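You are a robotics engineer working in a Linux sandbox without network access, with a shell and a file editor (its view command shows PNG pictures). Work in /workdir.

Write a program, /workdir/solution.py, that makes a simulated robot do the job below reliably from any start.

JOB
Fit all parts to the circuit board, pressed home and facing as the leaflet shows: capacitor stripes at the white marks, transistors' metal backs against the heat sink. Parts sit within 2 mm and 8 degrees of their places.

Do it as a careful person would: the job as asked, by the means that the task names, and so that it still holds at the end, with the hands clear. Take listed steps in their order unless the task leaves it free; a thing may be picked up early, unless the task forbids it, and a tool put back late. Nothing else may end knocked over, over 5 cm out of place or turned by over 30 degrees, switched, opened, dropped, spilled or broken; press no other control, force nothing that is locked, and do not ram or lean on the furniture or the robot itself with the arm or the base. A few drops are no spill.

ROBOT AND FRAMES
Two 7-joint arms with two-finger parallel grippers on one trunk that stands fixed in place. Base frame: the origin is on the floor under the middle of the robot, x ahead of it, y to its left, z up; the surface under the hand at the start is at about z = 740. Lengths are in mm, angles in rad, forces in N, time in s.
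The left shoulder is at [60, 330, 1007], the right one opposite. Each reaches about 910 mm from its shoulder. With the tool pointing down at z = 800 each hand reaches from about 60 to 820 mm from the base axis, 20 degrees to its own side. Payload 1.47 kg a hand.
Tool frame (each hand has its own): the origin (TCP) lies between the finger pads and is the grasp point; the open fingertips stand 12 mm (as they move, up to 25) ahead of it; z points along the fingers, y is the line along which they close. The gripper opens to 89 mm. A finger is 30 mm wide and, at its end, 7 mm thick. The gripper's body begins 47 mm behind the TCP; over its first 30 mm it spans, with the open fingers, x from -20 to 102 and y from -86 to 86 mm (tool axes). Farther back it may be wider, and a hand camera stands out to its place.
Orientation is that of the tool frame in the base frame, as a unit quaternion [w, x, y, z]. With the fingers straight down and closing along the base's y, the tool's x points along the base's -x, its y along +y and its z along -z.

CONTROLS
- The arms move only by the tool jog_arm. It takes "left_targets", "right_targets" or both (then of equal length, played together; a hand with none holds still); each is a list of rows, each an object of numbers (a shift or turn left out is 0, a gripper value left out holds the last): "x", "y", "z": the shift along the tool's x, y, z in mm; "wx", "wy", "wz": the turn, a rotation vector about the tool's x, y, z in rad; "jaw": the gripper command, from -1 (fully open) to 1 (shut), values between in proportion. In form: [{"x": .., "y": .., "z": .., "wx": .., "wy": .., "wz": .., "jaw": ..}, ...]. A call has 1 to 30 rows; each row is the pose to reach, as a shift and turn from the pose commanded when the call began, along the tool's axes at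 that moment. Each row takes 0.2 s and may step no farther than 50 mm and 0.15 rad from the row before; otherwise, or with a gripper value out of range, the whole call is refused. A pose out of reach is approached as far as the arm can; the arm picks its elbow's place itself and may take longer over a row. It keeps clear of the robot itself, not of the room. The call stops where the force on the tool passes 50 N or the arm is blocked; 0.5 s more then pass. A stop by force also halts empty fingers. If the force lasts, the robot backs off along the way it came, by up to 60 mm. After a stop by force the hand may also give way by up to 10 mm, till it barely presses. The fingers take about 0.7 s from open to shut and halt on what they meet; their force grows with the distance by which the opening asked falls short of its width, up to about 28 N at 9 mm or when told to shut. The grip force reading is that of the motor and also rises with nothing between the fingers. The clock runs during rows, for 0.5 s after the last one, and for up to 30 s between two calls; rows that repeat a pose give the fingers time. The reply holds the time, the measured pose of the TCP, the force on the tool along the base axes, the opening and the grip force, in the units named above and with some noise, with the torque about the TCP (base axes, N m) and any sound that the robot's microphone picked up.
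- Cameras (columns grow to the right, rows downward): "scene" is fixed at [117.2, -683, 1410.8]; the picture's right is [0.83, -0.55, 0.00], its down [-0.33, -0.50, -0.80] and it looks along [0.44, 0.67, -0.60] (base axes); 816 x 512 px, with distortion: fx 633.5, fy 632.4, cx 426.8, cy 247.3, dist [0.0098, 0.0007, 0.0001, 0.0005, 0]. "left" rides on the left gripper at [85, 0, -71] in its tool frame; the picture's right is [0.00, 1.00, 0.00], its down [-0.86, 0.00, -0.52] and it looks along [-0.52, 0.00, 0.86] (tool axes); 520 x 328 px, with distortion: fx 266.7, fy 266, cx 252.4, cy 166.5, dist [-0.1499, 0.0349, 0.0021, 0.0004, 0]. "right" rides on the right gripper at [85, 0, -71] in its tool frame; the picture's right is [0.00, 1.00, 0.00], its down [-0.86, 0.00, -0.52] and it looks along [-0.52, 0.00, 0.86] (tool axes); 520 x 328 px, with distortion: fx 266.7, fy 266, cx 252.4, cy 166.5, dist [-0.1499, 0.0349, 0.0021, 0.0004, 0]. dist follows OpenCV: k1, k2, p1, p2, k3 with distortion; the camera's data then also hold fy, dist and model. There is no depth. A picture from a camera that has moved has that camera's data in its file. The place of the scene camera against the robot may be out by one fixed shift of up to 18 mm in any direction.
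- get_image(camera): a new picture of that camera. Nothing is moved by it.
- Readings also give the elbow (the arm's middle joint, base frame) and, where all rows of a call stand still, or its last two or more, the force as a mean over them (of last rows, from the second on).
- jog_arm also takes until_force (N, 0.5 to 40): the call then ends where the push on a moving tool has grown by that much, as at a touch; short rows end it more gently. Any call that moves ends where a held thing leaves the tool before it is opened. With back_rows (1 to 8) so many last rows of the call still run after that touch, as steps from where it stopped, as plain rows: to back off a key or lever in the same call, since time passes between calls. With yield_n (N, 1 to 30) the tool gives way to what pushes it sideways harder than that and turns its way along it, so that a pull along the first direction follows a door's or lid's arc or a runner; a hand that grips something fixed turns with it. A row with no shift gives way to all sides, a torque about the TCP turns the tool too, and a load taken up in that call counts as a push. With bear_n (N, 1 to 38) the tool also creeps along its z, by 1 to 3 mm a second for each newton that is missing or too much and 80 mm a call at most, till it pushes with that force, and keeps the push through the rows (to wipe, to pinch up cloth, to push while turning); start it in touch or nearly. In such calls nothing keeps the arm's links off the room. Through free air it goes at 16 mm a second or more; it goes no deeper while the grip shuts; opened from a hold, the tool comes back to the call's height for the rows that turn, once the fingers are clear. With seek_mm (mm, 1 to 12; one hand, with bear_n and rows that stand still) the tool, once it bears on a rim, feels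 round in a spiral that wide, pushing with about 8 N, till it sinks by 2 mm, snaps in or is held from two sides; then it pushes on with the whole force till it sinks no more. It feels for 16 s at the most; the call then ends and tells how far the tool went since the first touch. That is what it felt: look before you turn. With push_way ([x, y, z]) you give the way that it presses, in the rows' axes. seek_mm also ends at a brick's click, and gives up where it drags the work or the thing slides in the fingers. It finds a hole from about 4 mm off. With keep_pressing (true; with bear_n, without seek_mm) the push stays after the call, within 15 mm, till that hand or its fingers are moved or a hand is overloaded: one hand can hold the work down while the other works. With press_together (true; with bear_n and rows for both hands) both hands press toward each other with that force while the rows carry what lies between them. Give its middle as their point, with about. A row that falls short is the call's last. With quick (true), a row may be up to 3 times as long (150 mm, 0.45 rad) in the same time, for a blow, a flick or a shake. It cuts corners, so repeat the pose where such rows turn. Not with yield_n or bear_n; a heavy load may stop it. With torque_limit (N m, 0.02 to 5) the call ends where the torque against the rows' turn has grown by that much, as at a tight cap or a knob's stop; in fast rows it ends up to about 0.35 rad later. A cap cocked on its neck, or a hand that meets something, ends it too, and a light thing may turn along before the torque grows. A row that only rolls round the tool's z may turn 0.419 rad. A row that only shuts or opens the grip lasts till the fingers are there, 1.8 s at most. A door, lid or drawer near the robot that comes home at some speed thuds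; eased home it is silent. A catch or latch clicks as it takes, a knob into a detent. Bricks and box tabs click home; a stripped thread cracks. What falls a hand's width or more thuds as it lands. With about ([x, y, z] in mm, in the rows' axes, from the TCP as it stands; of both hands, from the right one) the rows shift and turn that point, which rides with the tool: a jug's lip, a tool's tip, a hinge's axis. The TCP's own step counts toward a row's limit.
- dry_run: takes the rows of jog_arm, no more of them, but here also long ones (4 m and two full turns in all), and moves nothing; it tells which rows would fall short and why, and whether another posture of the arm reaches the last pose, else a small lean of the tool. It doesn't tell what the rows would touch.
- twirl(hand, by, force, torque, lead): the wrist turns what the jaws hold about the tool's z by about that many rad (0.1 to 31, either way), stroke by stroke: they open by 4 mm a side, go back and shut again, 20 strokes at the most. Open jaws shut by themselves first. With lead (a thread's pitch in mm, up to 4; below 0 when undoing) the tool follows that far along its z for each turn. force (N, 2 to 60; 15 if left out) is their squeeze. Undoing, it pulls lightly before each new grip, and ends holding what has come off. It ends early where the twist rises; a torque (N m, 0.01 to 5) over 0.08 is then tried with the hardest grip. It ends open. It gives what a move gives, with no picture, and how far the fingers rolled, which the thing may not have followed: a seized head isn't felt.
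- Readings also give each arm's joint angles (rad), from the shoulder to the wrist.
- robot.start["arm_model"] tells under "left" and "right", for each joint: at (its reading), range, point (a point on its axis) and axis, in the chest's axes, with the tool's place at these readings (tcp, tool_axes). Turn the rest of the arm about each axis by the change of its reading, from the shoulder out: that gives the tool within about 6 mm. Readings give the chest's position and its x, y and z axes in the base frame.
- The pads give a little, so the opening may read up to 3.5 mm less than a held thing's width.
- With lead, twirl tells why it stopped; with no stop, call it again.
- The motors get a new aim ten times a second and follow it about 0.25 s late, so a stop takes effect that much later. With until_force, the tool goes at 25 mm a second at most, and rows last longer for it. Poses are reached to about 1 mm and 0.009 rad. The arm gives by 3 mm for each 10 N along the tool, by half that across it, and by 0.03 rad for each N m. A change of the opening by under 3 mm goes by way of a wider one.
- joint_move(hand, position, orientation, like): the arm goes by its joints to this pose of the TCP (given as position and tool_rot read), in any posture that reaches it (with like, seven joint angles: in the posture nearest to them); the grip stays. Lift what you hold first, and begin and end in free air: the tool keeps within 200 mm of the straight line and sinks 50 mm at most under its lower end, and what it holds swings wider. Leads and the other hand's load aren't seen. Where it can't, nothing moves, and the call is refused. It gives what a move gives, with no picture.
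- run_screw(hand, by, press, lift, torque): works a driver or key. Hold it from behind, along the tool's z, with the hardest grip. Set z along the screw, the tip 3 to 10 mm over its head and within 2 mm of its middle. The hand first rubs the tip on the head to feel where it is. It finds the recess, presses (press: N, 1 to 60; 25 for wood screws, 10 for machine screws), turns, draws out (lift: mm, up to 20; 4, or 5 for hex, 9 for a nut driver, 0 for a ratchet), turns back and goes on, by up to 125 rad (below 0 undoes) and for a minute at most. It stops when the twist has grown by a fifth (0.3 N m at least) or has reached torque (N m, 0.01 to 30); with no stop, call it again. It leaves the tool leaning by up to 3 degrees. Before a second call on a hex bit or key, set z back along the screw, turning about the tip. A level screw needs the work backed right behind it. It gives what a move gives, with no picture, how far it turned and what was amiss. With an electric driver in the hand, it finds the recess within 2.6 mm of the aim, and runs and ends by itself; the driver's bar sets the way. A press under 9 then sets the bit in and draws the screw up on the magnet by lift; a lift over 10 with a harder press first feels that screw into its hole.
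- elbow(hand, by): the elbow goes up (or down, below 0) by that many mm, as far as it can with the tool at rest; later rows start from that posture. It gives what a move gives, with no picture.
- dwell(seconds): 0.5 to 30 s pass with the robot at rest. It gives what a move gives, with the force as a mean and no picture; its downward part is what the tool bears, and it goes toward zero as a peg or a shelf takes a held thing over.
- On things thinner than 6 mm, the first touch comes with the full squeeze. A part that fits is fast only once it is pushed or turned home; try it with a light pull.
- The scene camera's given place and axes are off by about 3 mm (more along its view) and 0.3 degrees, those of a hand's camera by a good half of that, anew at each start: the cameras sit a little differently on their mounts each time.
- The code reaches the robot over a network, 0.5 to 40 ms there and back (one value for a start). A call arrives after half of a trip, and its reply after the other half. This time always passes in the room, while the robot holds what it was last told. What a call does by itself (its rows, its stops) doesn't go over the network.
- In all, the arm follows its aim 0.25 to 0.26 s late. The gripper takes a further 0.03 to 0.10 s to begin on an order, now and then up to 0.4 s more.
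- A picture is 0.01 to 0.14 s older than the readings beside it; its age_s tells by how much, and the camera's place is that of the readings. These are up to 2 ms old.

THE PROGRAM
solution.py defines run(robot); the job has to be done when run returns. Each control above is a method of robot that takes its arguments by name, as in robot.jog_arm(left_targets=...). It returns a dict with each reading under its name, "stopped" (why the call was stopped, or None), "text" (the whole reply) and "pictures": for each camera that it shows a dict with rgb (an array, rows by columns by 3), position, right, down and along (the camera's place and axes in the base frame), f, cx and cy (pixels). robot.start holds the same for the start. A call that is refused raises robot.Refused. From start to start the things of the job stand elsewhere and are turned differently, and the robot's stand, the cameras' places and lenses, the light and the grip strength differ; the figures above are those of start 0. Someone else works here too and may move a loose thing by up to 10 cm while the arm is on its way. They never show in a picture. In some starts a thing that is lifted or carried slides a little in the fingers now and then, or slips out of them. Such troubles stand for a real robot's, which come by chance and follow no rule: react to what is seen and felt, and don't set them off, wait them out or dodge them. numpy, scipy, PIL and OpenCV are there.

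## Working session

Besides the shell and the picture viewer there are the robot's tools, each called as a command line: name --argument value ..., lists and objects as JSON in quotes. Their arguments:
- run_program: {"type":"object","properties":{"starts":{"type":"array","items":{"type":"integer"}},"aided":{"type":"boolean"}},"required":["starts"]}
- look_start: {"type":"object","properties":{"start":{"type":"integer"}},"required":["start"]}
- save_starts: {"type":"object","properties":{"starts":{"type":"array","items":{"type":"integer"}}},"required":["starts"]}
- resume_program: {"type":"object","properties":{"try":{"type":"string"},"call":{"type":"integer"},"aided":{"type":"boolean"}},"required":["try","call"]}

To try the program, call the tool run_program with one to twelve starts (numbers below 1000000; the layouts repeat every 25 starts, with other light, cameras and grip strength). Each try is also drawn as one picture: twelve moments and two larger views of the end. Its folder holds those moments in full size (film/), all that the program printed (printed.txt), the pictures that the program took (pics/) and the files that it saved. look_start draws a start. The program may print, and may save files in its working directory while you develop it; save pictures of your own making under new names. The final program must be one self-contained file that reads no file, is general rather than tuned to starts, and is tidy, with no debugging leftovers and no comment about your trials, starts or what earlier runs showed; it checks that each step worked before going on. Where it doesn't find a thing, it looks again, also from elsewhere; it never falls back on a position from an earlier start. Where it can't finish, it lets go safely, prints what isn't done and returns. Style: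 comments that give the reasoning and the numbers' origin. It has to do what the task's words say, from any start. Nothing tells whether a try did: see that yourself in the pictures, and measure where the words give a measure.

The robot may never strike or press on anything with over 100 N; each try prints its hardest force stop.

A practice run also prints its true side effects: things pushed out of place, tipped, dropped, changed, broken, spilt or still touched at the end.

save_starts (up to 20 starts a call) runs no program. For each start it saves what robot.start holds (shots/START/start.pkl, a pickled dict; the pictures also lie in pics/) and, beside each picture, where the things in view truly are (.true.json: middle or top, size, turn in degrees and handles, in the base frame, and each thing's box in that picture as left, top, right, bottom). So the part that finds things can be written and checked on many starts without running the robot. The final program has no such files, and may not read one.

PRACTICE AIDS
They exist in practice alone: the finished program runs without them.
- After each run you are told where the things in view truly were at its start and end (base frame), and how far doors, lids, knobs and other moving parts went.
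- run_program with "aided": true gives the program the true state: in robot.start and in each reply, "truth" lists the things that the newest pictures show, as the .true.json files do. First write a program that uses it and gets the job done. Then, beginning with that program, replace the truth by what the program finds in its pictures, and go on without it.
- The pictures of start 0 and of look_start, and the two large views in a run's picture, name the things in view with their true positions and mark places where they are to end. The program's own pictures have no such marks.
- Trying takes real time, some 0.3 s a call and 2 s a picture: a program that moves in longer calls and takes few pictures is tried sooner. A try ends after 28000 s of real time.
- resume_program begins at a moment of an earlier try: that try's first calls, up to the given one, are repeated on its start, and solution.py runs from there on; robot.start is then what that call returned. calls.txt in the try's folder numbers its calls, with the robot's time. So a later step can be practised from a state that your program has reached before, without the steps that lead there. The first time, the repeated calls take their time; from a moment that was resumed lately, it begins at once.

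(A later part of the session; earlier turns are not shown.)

```bash
cd /workdir; cat src/m5*.py src/m6*.py
```

```text
# ---------------------------------------------------------------- hands and arms

OPEN = 89.0  # the widest opening, from the task
CAMERA = np.array([85.0, 0, -71])  # its place and view in the tool frame, from the task
CAMERA_VIEW = unit([-0.5165, 0, 0.8563])
PAD_HALF = 15.5  # half a finger's width
GIVE = 0.3  # by so much the opening reads less than what is held
FINGER_BOXES = 8  # so many of the hand's boxes are fingers and their links


def tip(width):
    """How far the fingertips stand ahead of the TCP: they swing on links 55 mm long."""
    return np.sqrt(55.0 ** 2 - (35.5 - (OPEN - np.minimum(width, OPEN)) / 2) ** 2) - 30


def hand_boxes(width, opened=None):
    """The hand in its tool frame; with opened, all that the fingers sweep between the two."""
    inner, outer, end = width / 2, (opened or width) / 2, tip(width)
    back = tip(opened or width) - 41
    fingers = [box((-x, x), (s * a, s * b), z, FINGER) for x, a, b, z in (
        (PAD_HALF, inner, outer + 6.5, (back, end)),  # pad
        (8.5, inner + 6.5, outer + 14, (back, end - 8)),  # rib
        (14, inner, outer + 32, (back - 13, end - 41)),  # knuckle
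        (14, 0, max(57, outer + 45), (-70, back - 13))) for s in (1, -1)]
    return np.array(fingers + [
        box((-26, 34), (-54, 54), (-80, -42)), box((-38, 40), (-54, 54), (-155, -70)),  # body
        box((-58, -30), (-25, 25), (-122, -80)),  # plug
        box((72, 113), (-16, 16), (-100, -62), FINGER), box((30, 95), (-8, 8), (-145, -88), FINGER),  # camera
        box((-46, 46), (-46, 46), (-300, -150))])  # wrist


def downward_turns(leans, step):
    """Tool rotations that lean from straight down by these degrees to eight sides, each rolled all round."""
    tilts = [rad(a) * compass(t) for a in leans for t in (rad(np.arange(0, 360, 45)) if a else [0])]
    return (turn(tilts)[:, None] @ turn(rad(np.arange(0, 360, step))[:, None] * Z) @ DOWN).reshape(-1, 3, 3)


def limb(a, b, radius):
    """Boxes round the stretches from a to b."""
    T = pose(facing(b - a, Z + 0.01 * X), (a + b) / 2)
    T[:, 3, :2], T[:, 3, 2], T[:, 3, 3] = radius, norm(b - a, axis=1) / 2 + 0.7 * radius, UNKNOWN
    return T


class Arm:
    """One arm: its kinematics, what it holds and its ways of moving."""

    def __init__(self, cell, side):
        self.cell, self.side = cell, side
        self.sign = 1 if side == "left" else -1
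        self.other = None
        self.held = None  # the part in the fingers
        self.grip = None  # its pose in the tool frame
        self.held_width = 0.0  # the opening read when it was taken
        self.parked = False
        self.balance = np.zeros(3)  # its camera's colour cast
        self.model = cell.robot.start["arm_model"][side]
        self.zero, self.range = np.array(self.model["at"]), np.array(self.model["range"])
        self.set_frames(shift((0, 0, TABLE_HEIGHT - TABLE)), np.eye(4))

    def set_frames(self, base, mount):
        """base: the board's pose in this arm's readings; mount: the camera's true pose against its given one."""
        self.base, self.mount = base, mount
        start, m = self.cell.robot.start, self.model
        chest = inv(base) @ pose(np.array(start["chest axes"]).T, start["chest position"])
        self.points = apply(chest, m["point"])
        self.axes = unit(np.array(m["axis"]) @ chest[:3, :3].T)
        K = np.cross(np.eye(3), self.axes[:, None])
        self.rodrigues = np.stack([np.broadcast_to(np.eye(3), K.shape), K, K @ K], 1).reshape(7, 3, 9)
        self.tool_at_zero = chest @ pose(Rotation.from_matrix(np.array(m["tool_axes"]).T).as_matrix(), m["tcp"])
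        self.shoulder = self.points[1]

    def reading(self, name):
        return self.cell.readings[f"{self.side}_{name}"]

    @property
    def tool(self):
        w, *xyz = self.reading("tool_rot")
        return inv(self.base) @ pose(Rotation.from_quat([*xyz, w]).as_matrix(), self.reading("position"))

    @property
    def width(self):
        return self.reading("gripper_width")

    @property
    def joints(self):
        return np.array(self.reading("joint angles"))

    def forward(self, q):
        """Tool poses, and the joints' points and axes, for a stack of joint angles."""
        d = (q - self.zero).T
        turns = (np.stack([np.ones_like(d), np.sin(d), 1 - np.cos(d)], -1) @ self.rodrigues).reshape(7, len(q), 3, 3)
        for j in range(1, 7):
            turns[j] = turns[j - 1] @ turns[j]
        # A joint's own turn leaves its point and its axis where they are.
        axes, links = ((turns.reshape(7, 3 * len(q), 3) @ v[..., None]).reshape(7, len(q), 3) for v in (
            self.axes, np.diff(self.points, axis=0, append=self.tool_at_zero[None, :3, 3])))
        ends = self.points[0] + np.cumsum(links, 0)
        return pose(turns[6] @ self.tool_at_zero[:3, :3], ends[6]), (ends - links).swapaxes(0, 1), axes.swapaxes(0, 1)

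    def solve(self, T, rounds=22):
        """Joint angles for tool poses, elbow up, and how awkward they are (inf: out of reach).

        Damped least squares. The spare freedom keeps the arm in one upright plane, except
        where the upper arm leans back: then it leans straight back, not out toward the wall.
        """
        wrist = apply(T, (0, 0, -250)) - self.shoulder
        q = np.tile([0, 0.2, 0, 1.3, 0, 1.0, 0], (len(T), 1))
        heading = np.arctan2(wrist[:, 1], wrist[:, 0])
        q[:, 0] = heading * self.axes[0, 2]
        cost = np.full(len(T), np.inf)
        live = np.flatnonzero(norm(wrist, axis=1) < 760)
        if not len(live):
            return q, cost
        goal, a = T[live], q[live]
        now, _, axes = self.forward(a)
        roll = now[:, :3, :3].swapaxes(1, 2) @ goal[:, :3, :3]
        a[:, 6] += (np.arctan2(roll[:, 1, 0] - roll[:, 0, 1], roll[:, 0, 0] + roll[:, 1, 1])
                    * (axes[:, 6] * now[:, :3, 2]).sum(1))
        for k in range(rounds):
            now, points, axes = self.forward(a)
            error = np.c_[(goal - now)[:, :3, 3] / 300,
                          cross(now[:, :3, :3].swapaxes(1, 2), goal[:, :3, :3].swapaxes(1, 2)).sum(1) / 2]
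            Jt = np.concatenate([cross(axes, now[:, None, :3, 3] - points) / 300, axes], 2)
            J = Jt.swapaxes(1, 2)
            wish = np.zeros_like(a)
            if k < rounds - 4:
                back = np.clip((0.15 - a[:, 1]) / 0.4, 0, 1) * (heading[live] * self.sign < 0)
                wish[:, 0], wish[:, 2] = -0.6 * back * a[:, 0], -0.6 * (1 - back) * a[:, 2]
            step = wish + (Jt @ np.linalg.solve(J @ Jt + 1e-3 * np.eye(6),
                                                error[..., None] - J @ wish[..., None]))[..., 0]
            a += step * np.minimum(1, 0.6 / (abs(step).max(1, keepdims=True) + 1e-9))
            a[:, :6] = np.clip(a[:, :6], self.range[:6, 0] + 0.1, self.range[:6, 1] - 0.1)
        a[:, 6] = (a[:, 6] + np.pi) % (2 * np.pi) - np.pi
        # The elbow is all but straight at 0.65, the wrist's axes line up at 0, the roll ends at 3.05.
        good = ((norm(error, axis=1) < 0.004) & (angle(inv(now) @ goal) < 0.1)
                & (a[:, 3] > 0.68) & (a[:, 5] > 0.15) & (abs(a[:, 6]) < 2.92))
        awkward = (3 * np.maximum(0, 0.95 - a[:, 3]) + 4 * np.maximum(0, 0.4 - a[:, 5])
                   + np.maximum(0, abs(a[:, 6]) - 2.5) + 0.5 * np.maximum(0, abs(a[:, 4]) - 1.6)
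                   + 2 * np.maximum(0, a[:, 5] - 2.4) + 4 * np.maximum(0, a[:, 3] - 2.7))
        q[live], cost[live] = a, np.where(good, awkward, np.inf)
        return q, cost

    def links(self, q):
        """Boxes round the upper arm, the elbow, the forearm and the wrist's motor."""
        _, p, axes = self.forward(q)
        along = axes[:, 4] * np.sign(((p[:, 4] - p[:, 3]) * axes[:, 4]).sum(1, keepdims=True))
        bend = p[:, 4] - 340 * along
        return np.stack([limb(p[:, 1], p[:, 2], 62), limb(bend, p[:, 4], 50),
                         limb(p[:, 3] - 85 * axes[:, 3], p[:, 3] + 85 * axes[:, 3], 50),
                         limb(p[:, 4] - 35 * axes[:, 5], p[:, 4] + 35 * axes[:, 5], 48)], 1)

    def load(self):
        """The hand and what it holds, in the tool frame."""
        boxes = hand_boxes(self.width)
        return np.concatenate([boxes, placed(self.grip, self.held.kind.boxes)]) if self.held else boxes

    def body(self, q, T=None, load=None):
        """All boxes of the arm in these postures."""
        T = self.forward(q)[0] if T is None else T
        return np.concatenate([placed(T, self.load() if load is None else load), self.links(q)], 1)

    def body_now(self):
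        return self.body(self.joints[None], self.tool[None])[0]

    def resting_room(self):
        """The parked arm's boxes, grown by the 50 mm that the robot wants between its arms."""
        boxes = self.body(self.solve(self.rest_pose()[None])[0], load=hand_boxes(OPEN))[0]
        boxes[:, 3, :3] += 50
        return boxes

    def photograph(self):
        return Picture(self.cell.robot.get_image(camera=self.side)["pictures"][self.side], self)

    def jog(self, rows, **guards):
        self.parked &= all(set(row) == {"jaw"} for row in rows)
        return self.cell.command("jog_arm", **{f"{self.side}_targets": rows}, **guards)

    def set_width(self, width):
        if width < OPEN or self.width < OPEN - 3:
            self.jog([{"jaw": float(np.clip(1 - 2 * width / OPEN, -1, 1))}])

    def slide(self, T, step=25.0, rest=1, **guards):
        """Goes straight to a pose by steps of so many mm a row; returns why it stopped early, or None."""
        D = inv(self.tool) @ T
        whole = np.r_[D[:3, 3], Rotation.from_matrix(D[:3, :3]).as_rotvec()]
        n = int(np.clip(np.ceil(max(norm(whole[:3]) / step, norm(whole[3:]) / 0.12)), 1, 30 - rest))
        rows = [dict(zip(("x", "y", "z", "wx", "wy", "wz"), map(float, whole * min(1, (k + 1) / n))))
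                for k in range(n + rest)]
        return self.jog(rows, **guards)["stopped"]

    def nudge(self, by, **options):
        """Slides by a shift along the board's axes."""
        return self.slide(shift(by) @ self.tool, **options)

    def path_is_free(self, a, b, obstacles, margin):
        """Whether the joints may go evenly from a to b, also by joint_move's own limits."""
        s = np.linspace(0, 1, 6 + int(8 * abs(a - b).max()))[:, None]
        q = a + s * (b - a)
        T = self.forward(q)[0]
        p = T[:, :3, 3]
        if norm(p - p[0] - s * (p[-1] - p[0]), axis=1).max() > 180 or p[:, 2].min() < p[[0, -1], 2].min() - 40:
            return False
        body = self.body(q, T)
        for boxes in obstacles:  # it keeps the margin, or draws away where an end of the path is nearer
            room = gaps(body, boxes)
            ends = np.where(s[:, 0] < 0.5, room[0], room[-1])
            if (room < np.minimum(margin, ends - 2 + 2 * margin * np.minimum(s, 1 - s)[:, 0])).any():
                return False
        return True

    def way_points(self, T):
        """Where the hand is, T, and poses to go by: at rest, and above, behind and all round these two."""
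        ends, hubs = np.array([self.tool, T]), [self.rest_pose(), self.rest_pose(True)]
        if self.held:  # also low over the foam
            hubs += [pose(turn(np.pi * Z) @ DOWN, (-40, self.sign * 220, z)) for z in (90, 140)]
        inward = unit((self.shoulder - ends[:, :3, 3]) * (1, 1, 0))
        aside = shift(RANDOM.normal((-20, 30 * self.sign, 50), 50, (7, 1, 3))) @ ends
        return np.concatenate([ends, hubs, shift(110 * Z + 60 * inward) @ ends, ends @ shift(-70 * Z), *aside])

    def travel(self, T, margins=(20, 20, 9)):
        """Goes to a pose through free air, by the quickest chain of way points that is clear."""
        stops, obstacles = self.way_points(T), (self.cell.things(), self.cell.unexplored, self.other.body_now())
        q, awkward = self.solve(stops)
        if np.isinf(awkward[1]):
            raise NoWay("a pose is out of reach")
        room = gaps(self.body(q, stops), np.concatenate(obstacles))
        q[0], awkward[0] = self.joints, 0
        awkward[2:][room[2:] < margins[0]] = np.inf
        if self.held:  # a part that slips from high up or near the tray's rim may end on the floor
            x, y, z = stops[:, :3, 3].T
            awkward += np.maximum(0, z - 140) / 30 + np.maximum(0, np.maximum(-100 - x, abs(y) - 280)) / 15
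        # A leg takes a second, and another for each rad. Legs are checked only as they are needed.
        times = 1 + abs(q[:, None] - q).max(2) + (awkward[:, None] + awkward) / 2
        clear, at, refusals = set(), 0, 0
        while at != 1:
            onward, way = dijkstra(times, indices=1, return_predecessors=True)[1], [at]
            while way[-1] not in (1, -9999):
                way.append(onward[way[-1]])
            if way[-1] != 1:
                if len(margins) == 1:
                    raise NoWay("no free way for the arm")
                return self.travel(T, margins[1:])
            for a, b in sorted(set(itertools.pairwise(way)) - clear, key=min):
                if not self.path_is_free(q[a], q[b], obstacles, margins[0]):
                    times[a, b] = times[b, a] = np.inf
                    break
                clear.add((a, b))
            else:
                if self.swing(stops[way[1]], q[way[1]]):
                    at = way[1]
                    continue
                times[at, way[1]] = times[way[1], at] = np.inf
                refusals += 1
                if refusals == 4:
                    raise NoWay("the robot refuses to go there")

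    def swing(self, T, q):
        """Goes by the joints to a pose and posture; False if the robot refuses.

        With a load, joint_move takes no turn of much over 2.5 rad, so long ways are cut up.
        """
        way = np.linspace(self.joints, q, 13)
        poses = self.forward(way)[0]
        turning = max(angle(inv(poses[:-1]) @ poses[1:]).sum(), abs(way[-1] - way[0]).max())
        legs = min(4, int(turning / 2.2) + 1) if self.held else 1
        poses[-1], self.parked = T, False
        for k in range(12 // legs, 13, 12 // legs):
            goal = self.base @ poses[k]
            *xyz, w = Rotation.from_matrix(goal[:3, :3]).as_quat()
            try:
                reply = self.cell.command("joint_move", hand=self.side, position=goal[:3, 3].tolist(),
                                          orientation=[float(c) for c in (w, *xyz)], like=way[k].tolist())
            except NoWay:
                return False
            if reply["stopped"]:
                raise Setback(f"the arm was stopped on its way: {reply['stopped']}")
        return True

    def roll_to(self, angle7):
        """Turns the last joint alone."""
        q = np.r_[self.joints[:6], angle7]
        now, then = self.forward(np.array([self.joints, q]))[0]
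        if not self.swing(self.tool @ inv(now) @ then, q):
            raise NoWay("the wrist could not be turned")

    def rest_pose(self, ahead=False):
        """High up beside the arm's own shoulder, or ahead of it; the wrist's roll is in mid-range."""
        place = (400, self.sign * 270, 1020) if ahead else (300, self.sign * 380, 1020)
        return inv(self.base) @ pose(turn(np.pi * Z) @ DOWN, place)

    def draw_elbow_in(self):
        """Takes the posture that solve() prefers, with the tool where it is."""
        q, cost = self.solve(self.tool[None])
        q[0, 6] = np.clip(self.joints[6] + (q[0, 6] - self.joints[6] + np.pi) % (2 * np.pi) - np.pi, -2.9, 2.9)
        T = self.forward(q)[0][0]
        if norm(T[:3, 3] - self.tool[:3, 3]) < 20:
            self.swing(T, q[0])

    def park(self):
        if not self.parked:
            self.travel(self.rest_pose())
            self.parked = True

    def viewpoints(self, target, distance, leans=(0, 20, 40)):
        """Reachable, free tool poses whose camera looks at target: poses, view directions, joints, costs."""
        R, obstacles = downward_turns(leans, 30), self.cell.obstacles()
        views = R @ CAMERA_VIEW
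        T = pose(R, target - distance * views - R @ CAMERA)
        keep = (views[:, 2] < -0.6) & (gaps(placed(T, hand_boxes(OPEN)), obstacles) > 22)
        T, views = T[keep], views[keep]
        q, cost = self.solve(T)
        keep = np.isfinite(cost) & (gaps(self.links(q), obstacles) > 25)
        return T[keep], views[keep], q[keep], (cost + np.arccos(np.clip(-T[:, 2, 2], -1, 1)))[keep]

    def photograph_from(self, poses, q):
        """Pictures from these poses, always going on to the nearest one; unreachable ones are left out."""
        todo, pictures = list(range(len(poses))), []
        if todo:
            self.other.park()
            self.set_width(OPEN)
        while todo:
            k = min(todo, key=lambda k: abs(q[k] - self.joints).max())
            todo.remove(k)
            try:
                self.travel(poses[k])
            except Setback:
                continue
            pictures.append(self.photograph())
        return pictures


# ---------------------------------------------------------------- the workplace

class Cell:
    """The robot, and all that is known about the things on the bench."""

    def __init__(self, robot):
        self.robot, self.readings = robot, robot.start
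        self.left, self.right = self.arms = [Arm(self, "left"), Arm(self, "right")]
        self.left.other, self.right.other = self.right, self.left
        self.kinds, self.parts = kinds_in_order(), []
        self.gone = {}  # for a kind, where a part of it was before it fell or was moved
        self.blanks = []  # kinds and places where a part was thought to be, and wasn't
        self.jams = []  # places where a part stuck in the foam
        self.snapped = False  # whether a part was heard to snap home
        self.bare_board = None  # its print, as first seen
        self.bench = self.leaflet = np.zeros((0, 4, 4))
        # Where the hands don't go for lack of knowledge: at first, low over the bench and into its far half.
        self.unexplored = np.array([box((200, 1200), (-900, 900), (-90, 60)), box((660, 1200), (-900, 900), (0, 260))])

    def command(self, name, **arguments):
        """Moves the robot, and notices a snap or a part that has left the fingers."""
        try:
            reply = self.readings = getattr(self.robot, name)(**arguments)
        except self.robot.Refused as refusal:
            raise NoWay(f"the robot refused a move: {refusal}") from refusal
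        self.snapped |= "snap" in reply["text"]
        arm = self.holder()
        if arm and arm.width < 0.5 * arm.held_width - 0.3:
            arm.held.pose = arm.tool @ arm.grip
            self.forget(arm.held)
            arm.held = None
            raise Setback("it slipped out of the fingers")
        if name == "joint_move" and "left the tool" in (reply["stopped"] or "") and not arm:
            return self.command(name, **arguments)  # late news of a slip that was noticed before
        return reply

    def holder(self):
        return next((arm for arm in self.arms if arm.held), None)

    def jammed(self, part):
        return part.pose[2, 2] > 0.8 and any(norm(part.middle - at) < 15 for at in self.jams)

    def forget(self, part):
        self.parts.remove(part)
        self.gone[part.kind] = np.r_[part.middle[:2], support(part.middle) + 10]

    def fixed(self):
        """The bench, the leaflet and the scene camera."""
        camera = apply(inv(self.right.base), self.robot.start["pictures"]["scene"]["position"])
        return np.concatenate([self.bench, self.leaflet, box(*(camera[:, None] + [-40, 40]))[None]])

    def things(self, but=None):
        """The boxes of all that stands on the bench."""
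        held = [arm.held for arm in self.arms]
        return np.concatenate([self.fixed()] + [p.boxes() for p in self.parts if p is not but and p not in held])

    def obstacles(self):
        return np.concatenate([self.things(), self.unexplored])

    def loose(self, but):
        return np.concatenate([np.zeros((0, 4, 4))] + [p.boxes() for p in self.parts if not p.fitted and p is not but])

    def nearer_arm(self, point):
        return min(self.arms, key=lambda arm: norm(point - arm.shoulder))

    def find_board(self):
        """Looks from above till the board shows, and takes its frame for both arms."""
        for arm in self.arms:
            arm.draw_elbow_in()
        for x, y, lean in ((420, 0, -12), (420, -150, 0), (420, 150, 0), (330, 0, -25), (520, 0, -20)):
            arm = self.left if y > 0 else self.right
            # The camera is on the robot's side of the hand, so that it looks down and ahead.
            T = pose(turn(-rad(lean) * Y) @ DOWN, (x, y, 320))
            for picture in arm.photograph_from([T], arm.solve(T[None])[0]):
                for board in rough_board_poses(picture)[:1]:
                    for a in self.arms:
                        a.set_frames(a.base @ board, a.mount)
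                    self.bench = np.concatenate([BENCH, ROOM])
                    # The leaflet stands somewhere behind the tray.
                    behind = placed(shift((170, 0, TABLE)) @ pose(LEAFLET_LEAN), box((0, 200), (-630, 630), (0, 310))[None])
                    self.unexplored = np.concatenate([LOOSE_LAYER, behind])
                    return arm
        raise Setback("the circuit board was not found")

    def calibrate(self, arm):
        """Five views of the board with the wrist turned far apart fix the camera's place on the hand."""
        pictures, taken = [], []
        for count in (5, 3, 3):
            T, views, q, cost = arm.viewpoints(np.zeros(3), 215, (0, 15, 30))
            features = np.c_[T[:, :3, 0], 1.5 * views]
            k = spread_out(features, cost - 3 * views[:, 2] ** 2, count, taken, 2.0)
            taken += list(features[k])
            pictures += arm.photograph_from(T[k], q[k])
            if calibrate(arm, pictures) >= 4:
                return pictures
        raise Setback(f"the {arm.side} camera could not be calibrated on the board")

    def overview(self, arm, scatter=0.0):
        """Pictures of the arm's half of the bench, each from another side than its neighbours."""
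        poses, joints, taken = [], [], []
        for x, y in ((-130, 70), (-130, 230), (-120, 400), (20, 420), (-10, 300), (0, 170), (150, 70), (160, 230), (150, 390)):
            place = np.array([x, arm.sign * y, MAT_TOP]) + RANDOM.normal(0, scatter, 3) * (1, 1, 0)
            T, views, q, cost = arm.viewpoints(place, 250, (0, 20))
            for k in spread_out(views, cost - 3 * views[:, 2] ** 2 + RANDOM.normal(0, scatter / 60, len(T)), 1, taken[-2:], 0.6):
                poses.append(T[k])
                joints.append(q[k])
                taken.append(views[k])
        return arm.photograph_from(poses, joints)

    def survey(self):
        """Finds the board, the leaflet and the parts."""
        first, of_board, pictures = self.find_board(), [], []
        for arm in (first, first.other):
            of_board += self.calibrate(arm)
            own = self.overview(arm)
            arm.balance = colour_balance(own)
            pictures += of_board[-5::3] + own
        self.bare_board = board_print(of_board, BENCH)
        T, sureness = find_leaflet(pictures)
        if sureness > 0.5:
            self.leaflet, self.unexplored = placed(T, LEAFLET), LOOSE_LAYER
        self.take_stock(pictures)

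    def follow_board(self, pictures):
        """The fixture and its tray stand loose. If these pictures show that they were dragged, the frame goes along.

        A board that has not moved seems to have by up to 1.5 mm; pins find their holes from farther off than that.
        """
        T, likeness = board_movement(self.bare_board, board_print(pictures, self.things()))
        if likeness > 0.17 and norm(apply(T, RING_POINTS) - RING_POINTS, axis=1).max() > 2:
            self.leaflet = placed(inv(T), self.leaflet)
            for arm in self.arms:
                arm.set_frames(arm.base @ T, arm.mount)

    def take_stock(self, pictures):
        """Finds all loose parts anew in pictures of the whole bench."""
        self.parts, self.blanks = [p for p in self.parts if p.fitted], []
        wanted = {kind: len(kind.homes) - sum(p.kind is kind for p in self.parts) for kind in self.kinds}
        self.parts += find_parts(wanted, pictures, self.things())

    def bench_pictures(self):
        return self.overview(self.left, 35) + self.overview(self.right, 35)

    def close_pictures(self, place, radius, count=3):
        """Pictures of a place from different sides, as close as the open hand can safely come."""
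        arm, pictures = self.nearer_arm(place), []
        for arm, distance in itertools.product((arm, arm.other), 165 + 0.65 * radius + np.array([0, 50])):
            T, views, q, cost = arm.viewpoints(place, distance)
            others = self.things()
            others = others[norm(others[:, :3, 3] - place, axis=1) > 0.6 * radius]
            # Views that something stands in the way of cost more.
            cost += [3 * np.mean(cast(eye, unit(place + 8 * AROUND[100::20] - eye), others)[0] < distance - radius)
                     for eye in apply(T, CAMERA)]
            k = spread_out(views, cost + RANDOM.normal(0, 0.3, len(T)), count - len(pictures))
            pictures += arm.photograph_from(T[k], q[k])
            if len(pictures) == count:
                break
        return pictures

    def look_at(self, part, least):
        """Measures a loose part and its neighbours from close by; False, and forgotten, if it isn't there."""
        pictures = []
        for _ in range(2):  # a second look where the first leaves doubt
            pictures += self.close_pictures(part.middle, part.kind.radius)
            for p in self.parts:
                if p is not part and not p.fitted and norm(p.middle - part.middle) < p.kind.radius + part.kind.radius + 30:
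                    fit = locate(p.kind, p.middle, pictures, self.things(but=p), seeds=[p.pose])
                    p.pose = fit.pose if fit and fit.quality > 0.9 else p.pose
            fit = locate(part.kind, part.middle, pictures, self.things(but=part), seeds=[part.pose])
            if not fit or fit.quality < 0.5 or fit.quality > 1.1 and fit.lead > SURE / 2:
                break
        if fit and fit.quality > least:
            part.pose, part.lead = fit.pose, min(fit.lead, 5 * SURE)
            return True
        self.give_up(part)
        return False

    def give_up(self, part):
        self.blanks.append((part.kind, part.middle))
        self.forget(part)

    def search(self, kind, pictures, least):
        """A part that these pictures hint at and a close look bears out, or None."""
        for part in find_parts({kind: 3}, pictures, self.things(), 0.6, [at for k, at in self.blanks if k is kind]):
            self.parts.append(part)
            there = self.look_at(part, least)
            self.gone.pop(kind, None)
            if there:
                return part
        return None

    def known_part(self, kind, least):
        """A loose part of this kind, of those seen so far. One that is gone can't be far, and may be in the way."""
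        while True:
            if kind in self.gone:
                part = (self.search(kind, self.close_pictures(self.gone.pop(kind), 140, 4), least)
                        or self.search(kind, self.bench_pictures(), least))
                if part:
                    return part
            parts = [p for p in self.parts if p.kind is kind and not p.fitted]
            if not parts:
                return None
            # What lies on the board goes first, then what lies clear of the others.
            part = min(parts, key=lambda p: p.setbacks - 9 * (support(p.middle) > FOAM_TOP)
                       - gaps(p.boxes()[None], self.loose(p), 15)[0] / 20)
            if self.look_at(part, least):
                return part

    def next_part(self, kind):
        """A loose part of this kind, just measured; None if none is found on the whole bench."""
        part = self.known_part(kind, 0.9)
        for least in (0.9, 0.8, 0.65):  # the later, the poorer a likeness is worth a try
            if not part:
                pictures = self.bench_pictures()
                self.take_stock(pictures)  # it may have been taken for something else
                part = self.known_part(kind, least) or self.search(kind, pictures, least)
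        return part
```

```bash
cd /workdir; cat src/m7*.py; cat dev/x_dev.py dev/x_e3.py dev/build.py dev/ed.py
```

```text
# ---------------------------------------------------------------- choosing grasps
# A grasp is the tool's pose in the part's frame, the width held and a cost. Costs are in
# one loose unit: 1 is about what a lean of 35 degrees or a 4 mm shallow grip adds in risk.

GRASP = np.dtype([("pose", float, (4, 4)), ("width", float), ("cost", float)])
PASS_COST = 2.5  # of handing a part from one hand to the other
ABOVE = 52.0  # so high over its home, a part's pins clear the heat sink, the tallest part
PICK_SPARE, RELEASE_SPARE = 2.5, 1.3  # the least that each finger stands off a part when the hand is open


def grasp_list(rows):
    return np.array(rows, GRASP).view(np.recarray)


def joined(*lists):
    return np.concatenate(lists).view(np.recarray)


def with_costs(grasps, cost):
    grasps = grasps.copy()
    grasps.cost = cost
    return grasps


def sample(grasps, count):
    """Some of the grasps that are possible: the cheapest, and others of every sort."""
    grasps = grasps[np.isfinite(grasps.cost)]
    order = np.argsort(grasps.cost)
    return grasps[np.r_[order[:count // 4], RANDOM.permutation(order[count // 4:])][:count]]


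def hands(T, widths, spare):
    """The boxes of hands at these tool poses, with all that they sweep when opened by spare a side."""
    boxes = np.empty((len(T), len(hand_boxes(OPEN)), 4, 4))
    for width in set(widths):
        boxes[widths == width] = placed(T[widths == width], hand_boxes(width, width + 2 * spare))
    return boxes


def without_clashes(kind, grasps):
    """Nothing but the pads may touch the part; its boxes are up to 1.5 mm too large where it is round."""
    return grasps[gaps(hands(grasps.pose, grasps.width + 3.2, 0)[:, :4], kind.boxes, 1) > 0]


@functools.cache
def square_grasps(kind):
    """Grasps on opposite faces: every 15 degrees round each closing axis, at several depths and side shifts."""
    rows = []
    for axis, width, bulk, extra in kind.holds:
        points = (np.indices((9, 9, 9)).reshape(3, -1).T / 4 - 1) * bulk[3, :3] @ bulk[:3, :3].T
        points = points[abs(points @ axis) < 0.01]
        for z in turn(rad(np.arange(0, 360, 15))[:, None] * axis) @ (X if abs(axis[2]) > 0.5 else Z):
            R = facing(z, np.cross(axis, z))
            across, _, along = (points @ R).T
            half, deep = across.max(), 2 * along.max()
            sides = [0, 17, -17, 36, -36] if half > 40 else [0] + [
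                s * (half + PAD_HALF - covered) for covered in (7, 10, 14, 19) if covered < 2 * half - 3 for s in (1, -1)]
            for side, depth in itertools.product(sides, {*np.minimum([5.5, 7, 9, 12, 16, 21], deep + 4), deep - 1.6, deep - 2.3}):
                end = depth - deep / 2
                inside = np.minimum(np.minimum(end - along, along - end + 30), PAD_HALF - abs(across - side))
                if inside.max() > np.clip(deep - 2.5, 1, 3.5) and depth < 30:
                    touched = points[inside > 0]
                    length = np.sqrt(12 * touched.var(0).sum()) + 0.1
                    lever = norm(bulk[:3, 3] + touched.mean(0) - kind.middle)
                    cost = extra + 4 / inside.max() + 6 / length + lever / 40
                    T = pose(R, bulk[:3, 3] + R @ (side, 0, end - tip(width)))
                    rows += [(T, width, cost), (T @ pose(turn(np.pi * Z)), width, cost)]
    return without_clashes(kind, grasp_list(rows))


def rough_grasps(part):
    """Grasps from above on whatever sticks out, for a part whose faces can't be got at. It will turn in them."""
    kind, rows = part.kind, []
    points = np.r_[kind.edges[:, :3], kind.points[kind.few]]
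    # The headings count from the part's most level axis, so that some of them are square to it.
    level = part.pose[:3, np.argmin(abs(part.pose[2, :3]) - 0.3 * Y * (kind.radius > 50))]
    leans = np.r_[0, (14, 24, 34, 44) + RANDOM.uniform(-5, 5, 4)]  # by chance, so that another call finds others
    turns = turn(np.arctan2(level[1], level[0]) * Z) @ downward_turns(leans, 90 if kind.radius > 50 else 15)
    sides = (0, 20, -20, 42, -42) if kind.radius > 50 else (0, 9, -9, 16, -16)
    depths = 2.7 * 1.3 ** (np.arange(8) + np.r_[0, RANDOM.uniform(-0.5, 0.5, 7)])
    for R in part.pose[:3, :3].T @ turns[abs(turns[:, 2, 1]) < 0.4]:
        p = (points - kind.middle) @ R
        for side, depth in itertools.product(sides, depths):
            end = p[:, 2].min() + depth
            inside = np.minimum(end - p[:, 2], PAD_HALF - abs(p[:, 0] - side))
            near, firm = p[inside > -1, 1], p[inside > min(2.5, depth / 2)]
            # The widest points must lie well inside the pads, and so nearly opposite that friction holds.
            if len(firm) and max(5, np.ptp(near) - 1) < np.ptp(firm[:, 1]) < 70:
                contacts = [firm[s * firm[:, 1] > (s * firm[:, 1]).max() - 0.7] for s in (1, -1)]
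                a, b = (contact.mean(0) for contact in contacts)
                sharp = 6 / (1 + max(np.ptp(contact[:, 0]) for contact in contacts))  # two corners skid off the pads
                width, skew = np.ceil(np.ptp(near)), norm((a - b)[::2]) / (a - b)[1]
                T = pose(R, kind.middle + R @ (side, (near.max() + near.min()) / 2, end - tip(width)))
                rows += [(T, width, 2.7 + sharp + 8 * skew + 10 / depth + norm(a + b) / 40)] * int(skew < 0.6)
    return grasp_list(rows)


def lean(T):
    return np.arccos(np.clip(-T[..., 2, 2], -1, 1))


def hovering(arm, T):
    """The pose that a hand comes to a grasp from: above all loose parts, and easier to reach."""
    return shift(15 * Z + 15 * unit((arm.shoulder - T[..., :3, 3]) * (1, 1, 0))) @ T @ shift(-55 * Z)


def reach_costs(arm, P, grasps, picking, obstacles):
    """What it costs to pick up or to fit a part at P with these grasps; inf where it can't be done.

    obstacles: sets of boxes, each with the least gap that the open hand must leave to it.
    """
    T = P @ grasps.pose
    most_lean, spare, before = (62, PICK_SPARE, hovering(arm, T)) if picking else (48, RELEASE_SPARE, shift(ABOVE * Z) @ T)
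    slant = lean(T) / rad(35)  # pressed by a hand that leans more than this, parts tip over in their holes
    cost = np.where(lean(T) < rad(most_lean), grasps.cost + slant ** 2 + (0 if picking else slant ** 6), np.inf)
    for boxes, least in obstacles:
        k = np.flatnonzero(np.isfinite(cost))
        if len(k) and len(boxes):
            near = boxes[gaps(boxes[:, None], box(*(P[:3, 3, None] + [-330, 330]))[None], 1) < 1]
            gap = gaps(hands(T[k], grasps.width[k], spare), near, 4)
            cost[k] += np.where(gap > least, 0.06 * (4 - gap) ** 2 + 3 * (gap < 1), np.inf)
    # Solving for the joints is slow, so only the 150 best and 350 others are tried.
    k = np.argsort(cost)[:np.isfinite(cost).sum()]
    k = np.r_[k[:150], RANDOM.permutation(k[150:])[:350]]
    total, awkward = np.full(len(cost), np.inf), np.zeros(len(cost))
    for poses in (T, before):
        q, more = arm.solve(poses[k])
        awkward[k] += more / 2
        k = k[np.isfinite(more) & (gaps(arm.links(q), obstacles[0][0], 15) >= 15)]
    total[k] = cost[k] + awkward[k]
    return total


def passing_costs(givers, takers):
    """For each pair of grasps, the taker's cost plus that of passing; inf where the jaws would meet."""
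    def jaws(grasps):
        boxes = grasps.pose @ shift((tip(grasps.width)[:, None] - 20) * Z)
        boxes[:, 3, :3] = np.array([PAD_HALF, 6.5, 20]) + grasps.width[:, None] / 2 * Y
        return boxes[:, None]

    i, j = np.indices((len(givers), len(takers))).reshape(2, -1)
    # The hands' bodies need their fingers to point at least 70 degrees apart.
    apart = np.arccos(np.clip((givers.pose[i, :3, 2] * takers.pose[j, :3, 2]).sum(1), -1, 1))
    gap = np.full(len(i), -1.0)
    k = np.flatnonzero(apart > rad(70))
    gap[k] = gaps(jaws(givers)[i[k]], jaws(takers)[j[k]], 5)
    cost = PASS_COST + takers.cost[j] + 0.1 * (5 - gap) ** 2 + 0.3 * abs(apart - rad(105))
    return np.where(gap > 1.8, cost, np.inf).reshape(len(givers), len(takers))


class Plan:
    """The ways to bring a part of one kind to one home, as things stand on the board."""

    def __init__(self, cell, kind, home):
        self.cell, self.kind, self.home = cell, kind, home
        self.hard = np.concatenate([cell.fixed()] + [p.boxes() for p in cell.parts if p.fitted])
        self.grasps, self.known_takers = square_grasps(kind), {}
        self.fitters = {arm: sample(with_costs(self.grasps, self.fitting_costs(arm, self.grasps).min(0)), 160)
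                        for arm in cell.arms}

    def fitting_costs(self, arm, grasps, least=1.2):
        """Of pressing the part home with these grasps, for each way that it may face."""
        off_centre = norm(apply(grasps.pose, 18 * Z)[:, :2], axis=1) / 40
        return np.array([reach_costs(arm, self.home @ way, grasps, False, [(self.hard, least)]) + off_centre
                         for way in self.kind.ways])

    def takers(self, arm):
        """Grasps with which this arm may take the part over: to fit it, or to hand it back."""
        if arm not in self.known_takers:
            grasps = sample(self.grasps, 400)
            back = passing_costs(grasps, self.fitters[arm.other]).min(1, initial=np.inf)
            self.known_takers[arm] = joined(self.fitters[arm], sample(with_costs(grasps, grasps.cost + back), 140))
        return self.known_takers[arm]

    def picks(self, arm, part, grasps, least):
        """Those of the grasps that pick the part up, the best first, with the cost of the whole way home."""
        # The fingers may brush other loose parts aside.
        hard = np.concatenate([self.hard, arm.other.resting_room()])
        costs = reach_costs(arm, part.pose, grasps, True, [(hard, least), (self.cell.loose(part), -4)])
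        grasps = sample(with_costs(grasps, costs), 400)
        onward = self.fitting_costs(arm, with_costs(grasps, 0)).min(0)
        if len(grasps) and (grasps.cost + onward).min() > 4:
            onward = np.minimum(onward, passing_costs(grasps, self.takers(arm.other)).min(1, initial=np.inf))
        # A part that can't be brought home from where it lies can still be laid down elsewhere.
        grasps.cost += np.minimum(onward, 15)
        return grasps[np.argsort(grasps.cost)]

    def best_pick(self, part):
        """The arm and the grasp to pick the part up with. Grasps like those that failed on it cost more."""
        best = None
        # Where nothing else will do, the fingers may graze the bench; the force guard stops them.
        for rough, least in [(False, 1.2), (True, 1.2), (False, 0.2)] + [(True, 0.2), (True, -0.5)] * 3:
            if best and (best[1].cost < 14 or least < 1):
                break
            grasps = rough_grasps(part) if rough else self.grasps
            if self.cell.jammed(part):  # to lever it out, a deep grasp along its row of pins matters most
                grasps = with_costs(grasps, 8 * (grasps.cost + 2 - 2 * grasps.pose[:, 1, 1] ** 2))
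            for failed in part.failed_grasps:
                grasps = with_costs(grasps, grasps.cost + 3 * (abs(grasps.pose[:, :3, 1] @ failed[:3, 1]) > 0.9)
                                    * (1 + (grasps.pose[:, :3, 2] @ failed[:3, 2] > 0.9)) / 2)
            for arm in self.cell.arms:
                for grasp in self.picks(arm, part, grasps, least)[:1]:
                    if not best or grasp.cost < best[1].cost:
                        best = arm, grasp
        if not best:
            raise Setback("no hand can get at it")
        return best

    def handover(self, giver, held):
        """The best taker's grasp for a part held so, and the part's pose for the handover; or None."""
        takers = self.takers(giver.other)
        takers = with_costs(takers, passing_costs(held, takers)[0])
        takers = takers[np.isfinite(takers.cost)]
        takers = takers[gaps(hands(takers.pose, takers.width, 4), hands(held.pose, held.width, 4)[0], 2) > 1.5]
        for taker in takers[np.argsort(takers.cost)][:12]:
            P = meeting_pose(giver, held[0], taker, self.kind)
            if P is not None:
                return taker, P
        return None


def stations(holder, count):
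    """A choice of places for the hands to meet, and their costs.

    As a part may slip, the best are low over the nearer foam pad, far from the board and the bench's edge.
    """
    places = np.array(list(itertools.product((-130, -70, -10, 40), (-250, -195, -100, 0, 100, 195, 250),
                                             (70, 95, 130, 180))), float)
    x, y, z = places.T
    floor = support(places)
    cost = (z / 100 + np.maximum(0, -x) / 130 + 1.3 * (floor > FOAM_TOP) + 0.2 * (floor < FOAM_TOP)
            + abs(y - holder.tool[1, 3]) / 700)
    k = RANDOM.choice(len(places), count, p=np.exp(-cost) / np.exp(-cost).sum())
    return places[k], cost[k]


def meeting_pose(giver, given, taken, kind):
    """A pose of the part in which both arms reach their grasps, each coming from its own side; or None."""
    a, b = given.pose[:3, 2], taken.pose[:3, 2]
    # Turned so, the fingers form a V that opens upward; it may also lean and swivel.
    V = facing(-giver.sign * Y, -Z) @ facing(a - b, a + b + (0.003, 0.002, 0.001)).T
    leans = np.arange(0, 360, 30) if norm(a + b) < 0.8 else np.arange(-60, 61, 20)
    R = np.array([turn(rad(swivel) * Z) @ turn(rad(tip_over) * X) @ turn(rad(roll) * Y) @ V
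                  for swivel in (-30, 0, 30) for tip_over in (-20, 0, 20) for roll in leans])
    places, cost = stations(giver, 300)
    R = RANDOM.choice(R, len(places))
    P = pose(R, places - R @ kind.middle)
    obstacles, bodies = giver.cell.obstacles(), []
    for arm, grasp, back in ((giver.other, taken, 60), (giver, given, 60), (giver.other, taken, 0), (giver, given, 0)):
        T = P @ grasp.pose @ shift(-back * Z)
        q, awkward = arm.solve(T)
        body = arm.body(q, T, hand_boxes(grasp.width, grasp.width + 12))
        keep = np.isfinite(awkward) & (gaps(body, obstacles, 25) > 24)
        P, cost, bodies = P[keep], (cost + awkward / 2 + lean(T) ** 2 / 8)[keep], [b[keep] for b in bodies + [body]]
    # The last five boxes are the wrist and the links.
    cost[np.minimum(gaps(bodies[2][:, -5:], bodies[3]), gaps(bodies[3][:, -5:], bodies[2])) < 20] = np.inf
    return P[cost.argmin()] if np.isfinite(cost).any() else None


# ===== development logging =====
import pickle,time,traceback,os,sys
np.set_printoptions(suppress=True,precision=2,linewidth=200)
NAMES={'power transistor':'transistor','heat sink':'heat sink','capacitor':'capacitor','relay':'relay','choke coil':'choke','screw terminal':'terminal','yellow blade fuse':'yellow fuse','orange blade fuse':'orange fuse','logic card':'logic card'}
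class D: log=None; truth=[]; n=0; cell=None; fits=[]; pics=[]; depth=0; t0=time.time(); setbacks=[]; stage=[]; counts={}
import resource
D.mem=0
def L(*a):
    m=resource.getrusage(0).ru_maxrss//1024
    if m>D.mem+40: D.mem=m; a=a+(f'MEM{m}',)
    print(f"{D.cell.readings['time_s']:6.0f}",' '*len(D.stage),*a,file=D.log,flush=True)
def terr(kind,T):
    c=(kind.corners.max(0)+kind.corners.min(0))/2; b=D.cell.right.base[:3,3]
    b0=np.r_[np.round((b[:2]-[45,11])/50)*50+[45,11],770.]
    ts=[t for t in D.truth if NAMES.get(t['name'])==kind.name]
    if not ts: return ''
    t=min(ts,key=lambda t:norm(apply(T,c)+b0-t['centre'])); best=None
    for W in kind.ways:
        R=(T@W)[:3,:3]@turn(-np.pi/2*Z)
        e=(np.degrees(np.arctan2(R[1,0],R[0,0]))-t['yaw']+180)%360-180,np.degrees(np.arccos(np.clip(R[2,2],-1,1)))-t['tilt']
        if best is None or abs(e[0])<abs(best[0]): best=e
    return f"ERR{(apply(T,c)+b0-t['centre']).round(1)} yaw{best[0]:.0f} tilt{best[1]:.0f}({t['tilt']})"
def fs(f): return f"q{f.quality:.2f} c{f.colour:.2f}{f.colours.round(1)} o{f.outline:.2f} lead{min(9999,getattr(f,'lead',0)):.0f}"
def dp(kind,A,B): return f"d{(apply(A,kind.middle)-apply(B,kind.middle)).round(1)} {np.degrees(angle(inv(A)@B)):.1f}deg"
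def wrap(owner,name,before=None,after=None):
    g=globals(); f=getattr(owner,name) if owner else g[name]
    def w(*a,**k):
        if before: L(name,before(*a,**k))
        D.stage.append(name); D.counts[name]=D.counts.get(name,0)+1
        try: r=f(*a,**k)
        except Setback as e:
            if not hasattr(e,'seen'): e.seen=1; L('SETBACK',e); D.setbacks.append(f"{D.now}@{D.cell.readings['time_s']:.0f} {name}: {e}")
            raise
        finally: D.stage.pop()
        if after:
            s=after(r,*a,**k)
            if s: L('=',name,s)
        return r
    setattr(owner,name,w) if owner else g.__setitem__(name,w)
D.now='survey'
def save_state(cell,tag):
    st=cell.robot.start
    with open('states.pkl','ab') as f: pickle.dump(dict(tag=tag,n=D.n,arms={a.side:(a.base,a.mount,a.balance,a.parked) for a in cell.arms},leaflet=cell.leaflet,unexplored=cell.unexplored,
        parts=[(p.kind.name,p.pose,p.home) for p in cell.parts],start={'arm_model':st['arm_model'],'chest axes':st['chest axes'],'chest position':st['chest position'],'pictures':{'scene':{'position':st['pictures']['scene']['position']}}},readings={k:v for k,v in cell.readings.items() if k not in('pictures','truth','arm_model')}),f)
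def _fill(cell,kind,home):
    r=_fill2(cell,kind,home); save_state(cell,D.now); return r+f" call {D.n}"
def _fill2(cell,kind,home): D.now=f"{kind.name}{[id(h) for h in kind.homes].index(id(home))+1}"; return f"######## {D.now} cpu {time.process_time():.0f} real {time.time()-D.t0:.0f}"
def gdesc(g): return f"w{g.width:.1f} cost{g.cost:.1f} z{g.pose[:3,2].round(1)} y{g.pose[:3,1].round(1)} tip{apply(g.pose,tip(g.width)*Z).round(1)}"
wrap(None,'fill',_fill)
wrap(Cell,'survey'); wrap(Cell,'look_at',lambda c,p,l:f"{p.kind.name} {p.middle.round()} z{p.pose[:3,2]}")
wrap(Cell,'next_part'); wrap(Cell,'search',lambda c,k,p,l:f'{k.name} {len(p)} pictures {l}'); wrap(Cell,'take_stock',None,lambda r,c,p:' '.join(['MISSING']+[k.name for k in c.kinds if len(k.homes)>sum(x.kind is k for x in c.parts)])); wrap(Plan,'best_pick'); wrap(Cell,'overview',lambda c,a,*s:a.side)
wrap(None,'find_leaflet',None,lambda r,p:f"{r[0][:3,3].round()} {r[1]:.2f}")
wrap(None,'locate',None,lambda r,k,*a,**kw:None if 'find_parts' in D.stage else 'none' if r is None else f"{k.name} {fs(r)} {dp(k,r.pose,kw['seeds'][0])} {terr(k,r.pose)}")
_FP=find_parts
def find_parts(*a,**k):
    g=_FP(*a,**k)
    while True:
        D.stage.append('find_parts')
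        try: x=next(g,None)
        finally: D.stage.pop()
        if x is None: return
        L('found',f"{x.kind.name} {x.middle.round()} {terr(x.kind,x.pose)}"); yield x
_R=refine
def refine(kind,T,views,*a,**k):
    r=_R(kind,T,views,*a,**k)
    if D.stage[-1:]==['check_fitted']: L('there',fs(Fit(kind,*r)),dp(kind,r[0],T))
    return r
wrap(None,'pick_up',lambda a,p,g:f"{a.side} {gdesc(g)} lean{np.degrees(lean(p.pose@g.pose)):.0f}")
wrap(None,'pull_free')
def _bm(r,*a):
    fx=[(t['centre'][:2],t['yaw']) for t in D.truth if 'fixt' in t['name']]; m=norm(apply(r[0],RING_POINTS)-RING_POINTS,axis=1).max()
    if m>2 and r[1]>0.25: D.setbacks.append(f"BOARD@{D.cell.readings['time_s']:.0f}{r[0][:2,3]}")
    return f"{r[0][:2,3]} {np.degrees(r[0][1,0]):.2f}deg m{m:.1f} v{r[1]:.2f} {D.stage[-1]} {fx}"
wrap(None,'board_movement',None,_bm)
wrap(None,'still_there',None,lambda r,*a:f"{r} {fs(D.lastfit)}")
wrap(None,'close_on',None,lambda r,a,T,w:f"width {a.width} of {w} off {(inv(T)@a.tool)[:3,3].round(1)}")
wrap(None,'inspect',lambda a:a.side,lambda r,a:terr(a.held.kind,a.tool@a.grip))
wrap(None,'fit_in_hand',None,lambda r,k,g,l,w,v:f"{fs(r)} {dp(k,r.pose,g)} w{w:.1f} y{r.pose[1,:3]}")
wrap(None,'hand_over',lambda a,g,P:f"from {a.side} {gdesc(g)} at {P[:3,3].round()}")
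wrap(None,'press_home',lambda a,g:f"{a.side} lean{np.degrees(lean(g@inv(a.grip))):.0f}",lambda r,a,g:f"{r} {(inv(g)@a.tool@a.grip)[:3,3].round(1)} {np.degrees(angle(inv(g)@a.tool@a.grip)):.1f}deg")
for n in ('let_go','lay_down','recover','check_fitted','press_on'): wrap(None,n,lambda *a,**k:'')
_F=Fit.__init__
def _fi(s,*a): _F(s,*a); D.lastfit=s
Fit.__init__=_fi
_V=View.__init__
def _vi(s,picture,*a,**k): _V(s,picture,*a,**k); s.made=(picture.n,a,k)
View.__init__=_vi
_B=best_fit
def best_fit(kind,T,views,*a,**k):
    r=_B(kind,T,views,*a,**k)
    if 'find_parts' not in D.stage:
        with open('fits.pkl','ab') as f: pickle.dump(dict(kind=kind.name,now=D.now,stage=list(D.stage),t=D.cell.readings['time_s'],seed=(a[0][0] if len(a[0]) else T[0]),views=[v.made for v in views],pose=r.pose,text=fs(r),widths=[a.width for a in D.cell.arms],truth=D.truth),f)
    return r
def _photo(self):
    r=D.cell.robot.get_image(camera=self.side); D.n+=1; p=Picture(r['pictures'][self.side],self); p.n=D.n
    old=[t for t in D.truth if not any(u['name']==t['name'] and (norm(np.subtract(u['centre'],t['centre']))<12) for u in r.get('truth',[]))]
    D.truth=(old if D.now=='survey' else [])+list(r.get('truth',[]))
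    with open('pics.pkl','ab') as f: pickle.dump(dict(n=D.n,side=self.side,shot={k:v for k,v in p.shot.items() if k!='rgb'},hands=p.hands,tool=self.tool,base=self.base,mount=self.mount,balance=self.balance,stage=list(D.stage),now=D.now,truth=r.get('truth',[])),f)
    return p
Arm.photograph=_photo
_C=Cell.command
LIMIT=3600; REAL=5400
def _cmd(self,name,**k):
    if self.readings['time_s']>LIMIT or time.time()-D.t0>REAL: raise RuntimeError('too long')
    try: r=_C(self,name,**k)
    except NoWay as e: L('REFUSED',name,str(e)[:170],*([getattr(self,k['hand']).joints,np.array(k['like']),bool(getattr(self,k['hand']).held)] if 'like' in k else [])); raise
    except Setback:
        D.n+=1; r=self.readings; L(f"#{D.n}",name,'DROP',[g.round() for g in self.gone.values()],[a.width for a in self.arms],str(r['stopped'])[:60]); raise
    except self.robot.Refused as e: L('REFUSED',name,str(e)[:170],*([getattr(self,k['hand']).joints,np.array(k['like']),bool(getattr(self,k['hand']).held)] if 'like' in k else [])); raise
    D.n+=1; s='left' if 'left_targets' in k or k.get('hand')=='left' else 'right'
    if name=='joint_move' and abs(np.array(r[s+'_joint angles'])-k['like']).max()>0.4: L('POSTURE',s,np.array(r[s+'_joint angles']),np.array(k['like'])); D.setbacks.append('POSTURE')
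    heard=[l for l in r['text'].split('\n') if 'heard' in l]
    if r['stopped'] or heard or D.stage[-1:] in(['press_home'],['press_on']) or 'bear_n' in k:
        a=getattr(self,s); L(f"#{D.n}",name,s,'F',r[s+'_force'],*(['M',r[s+'_moment'],k.get('bear_n'),'seek'*('seek_mm' in k)] if 'bear_n' in k else []),'w',a.width,(a.tool@a.grip)[:3,3].round(1) if a.held else a.tool[:3,3].round(1),*heard,str(r['stopped'] or '').replace('the force on the tool changed by as much as was asked; the commanded pose now lies on the row\'s line, as far along as the tool got','FORCE')[:260])
    return r
Cell.command=_cmd
_I=Cell.__init__
def _ci(s,robot): _I(s,robot); D.cell=s
Cell.__init__=_ci
_run=run
STATE=None
def resumed(robot):
    import base64
    S=pickle.loads(base64.b64decode(STATE)); robot.start={**S['readings'],**S['start']}; D.n=S['n']
    def survey(cell):
        K={k.name:k for k in cell.kinds}; cell.bench=np.r_[BENCH,ROOM]; cell.leaflet=S['leaflet']; cell.unexplored=S['unexplored']
        for a in cell.arms: b,m,a.balance,a.parked=S['arms'][a.side]; a.set_frames(b,m)
        for name,T,home in S['parts']:
            p=Part(K[name],T); cell.parts.append(p)
            if home is not None: p.home=[h for h in K[name].homes if np.allclose(h,home)][0]
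    Cell.survey=survey
    global fill; f=fill; left=[STOP_AFTER]
    def fill(cell,kind,home):
        if any(p.home is home for p in cell.parts) or left[0]<=0: return None
        left[0]-=1; return f(cell,kind,home)
def run(robot):
    D.log=open('log.txt','w')
    if STATE: resumed(robot)
    try: _run(robot)
    except Exception: print(traceback.format_exc()[-900:]); print(traceback.format_exc(),file=D.log,flush=True)
    import resource
    print('sim',round(D.cell.readings['time_s']),'real',round(time.time()-D.t0),'cpu',round(time.process_time()),'MB',resource.getrusage(0).ru_maxrss//1024,'calls',D.n,'insp',D.counts.get('inspect'),'|',' | '.join(D.setbacks)[:900])
def wanted(num,kind,home):
    if num in (36,49,-1): return kind.name=='capacitor' and home is kind.homes[0]
    return kind.name in('relay','yellow fuse','orange fuse','logic card')
LIMIT=700; REAL=1500
def socket_try(arm):
    if D.num in (3,5,27): bear_down(arm,10,12,yield_n=1.5)
    else: bear_down(arm,12,seek_mm=1.5)
_kp=Cell.known_part
def kp(self,kind,least):
    if kind.name=='capacitor':
        for p in self.parts:
            if p.kind is kind and p.middle[0]>110: p.setbacks=50
    return _kp(self,kind,least)
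Cell.known_part=kp
_sl=Arm.slide
def sl(arm,*a,**k):
    r=_sl(arm,*a,**k)
    if D.stage[-1:]==['pull_free'] and arm.held and arm.held.kind.name=='capacitor': L('rock lean',round(np.degrees(lean(arm.tool))),arm.tool[:3,2],'F',arm.reading('force'),'M',arm.reading('moment'),'w',arm.width,true_now(arm,arm.held.kind))
    return r
Arm.slide=sl
import sys,glob
src=''.join(open(f).read() for f in sorted(glob.glob('/workdir/src/m*.py')))
open('/workdir/dev/lib.py','w').write(src)
extra=''.join(open('/workdir/dev/'+f).read() for f in sys.argv[1:])
open('/workdir/solution.py','w').write(src+extra)
def sub(f,*pairs):
    f=__import__('glob').glob('/workdir/src/'+f+'*.py')[0] if f[0]=='m' else '/workdir/dev/'+f
    s=open(f).read()
    for a,b in pairs:
        assert s.count(a)==1,(f,a,s.count(a))
        s=s.replace(a,b)
    open(f,'w').write(s)
def between(f,start,end,new):
    f=__import__('glob').glob('/workdir/src/'+f+'*.py')[0] if f[0]=='m' else '/workdir/dev/'+f
    s=open(f).read(); a=s.index(start); b=s.index(end,a) if end else len(s)
    open(f,'w').write(s[:a]+new+s[b:])
```

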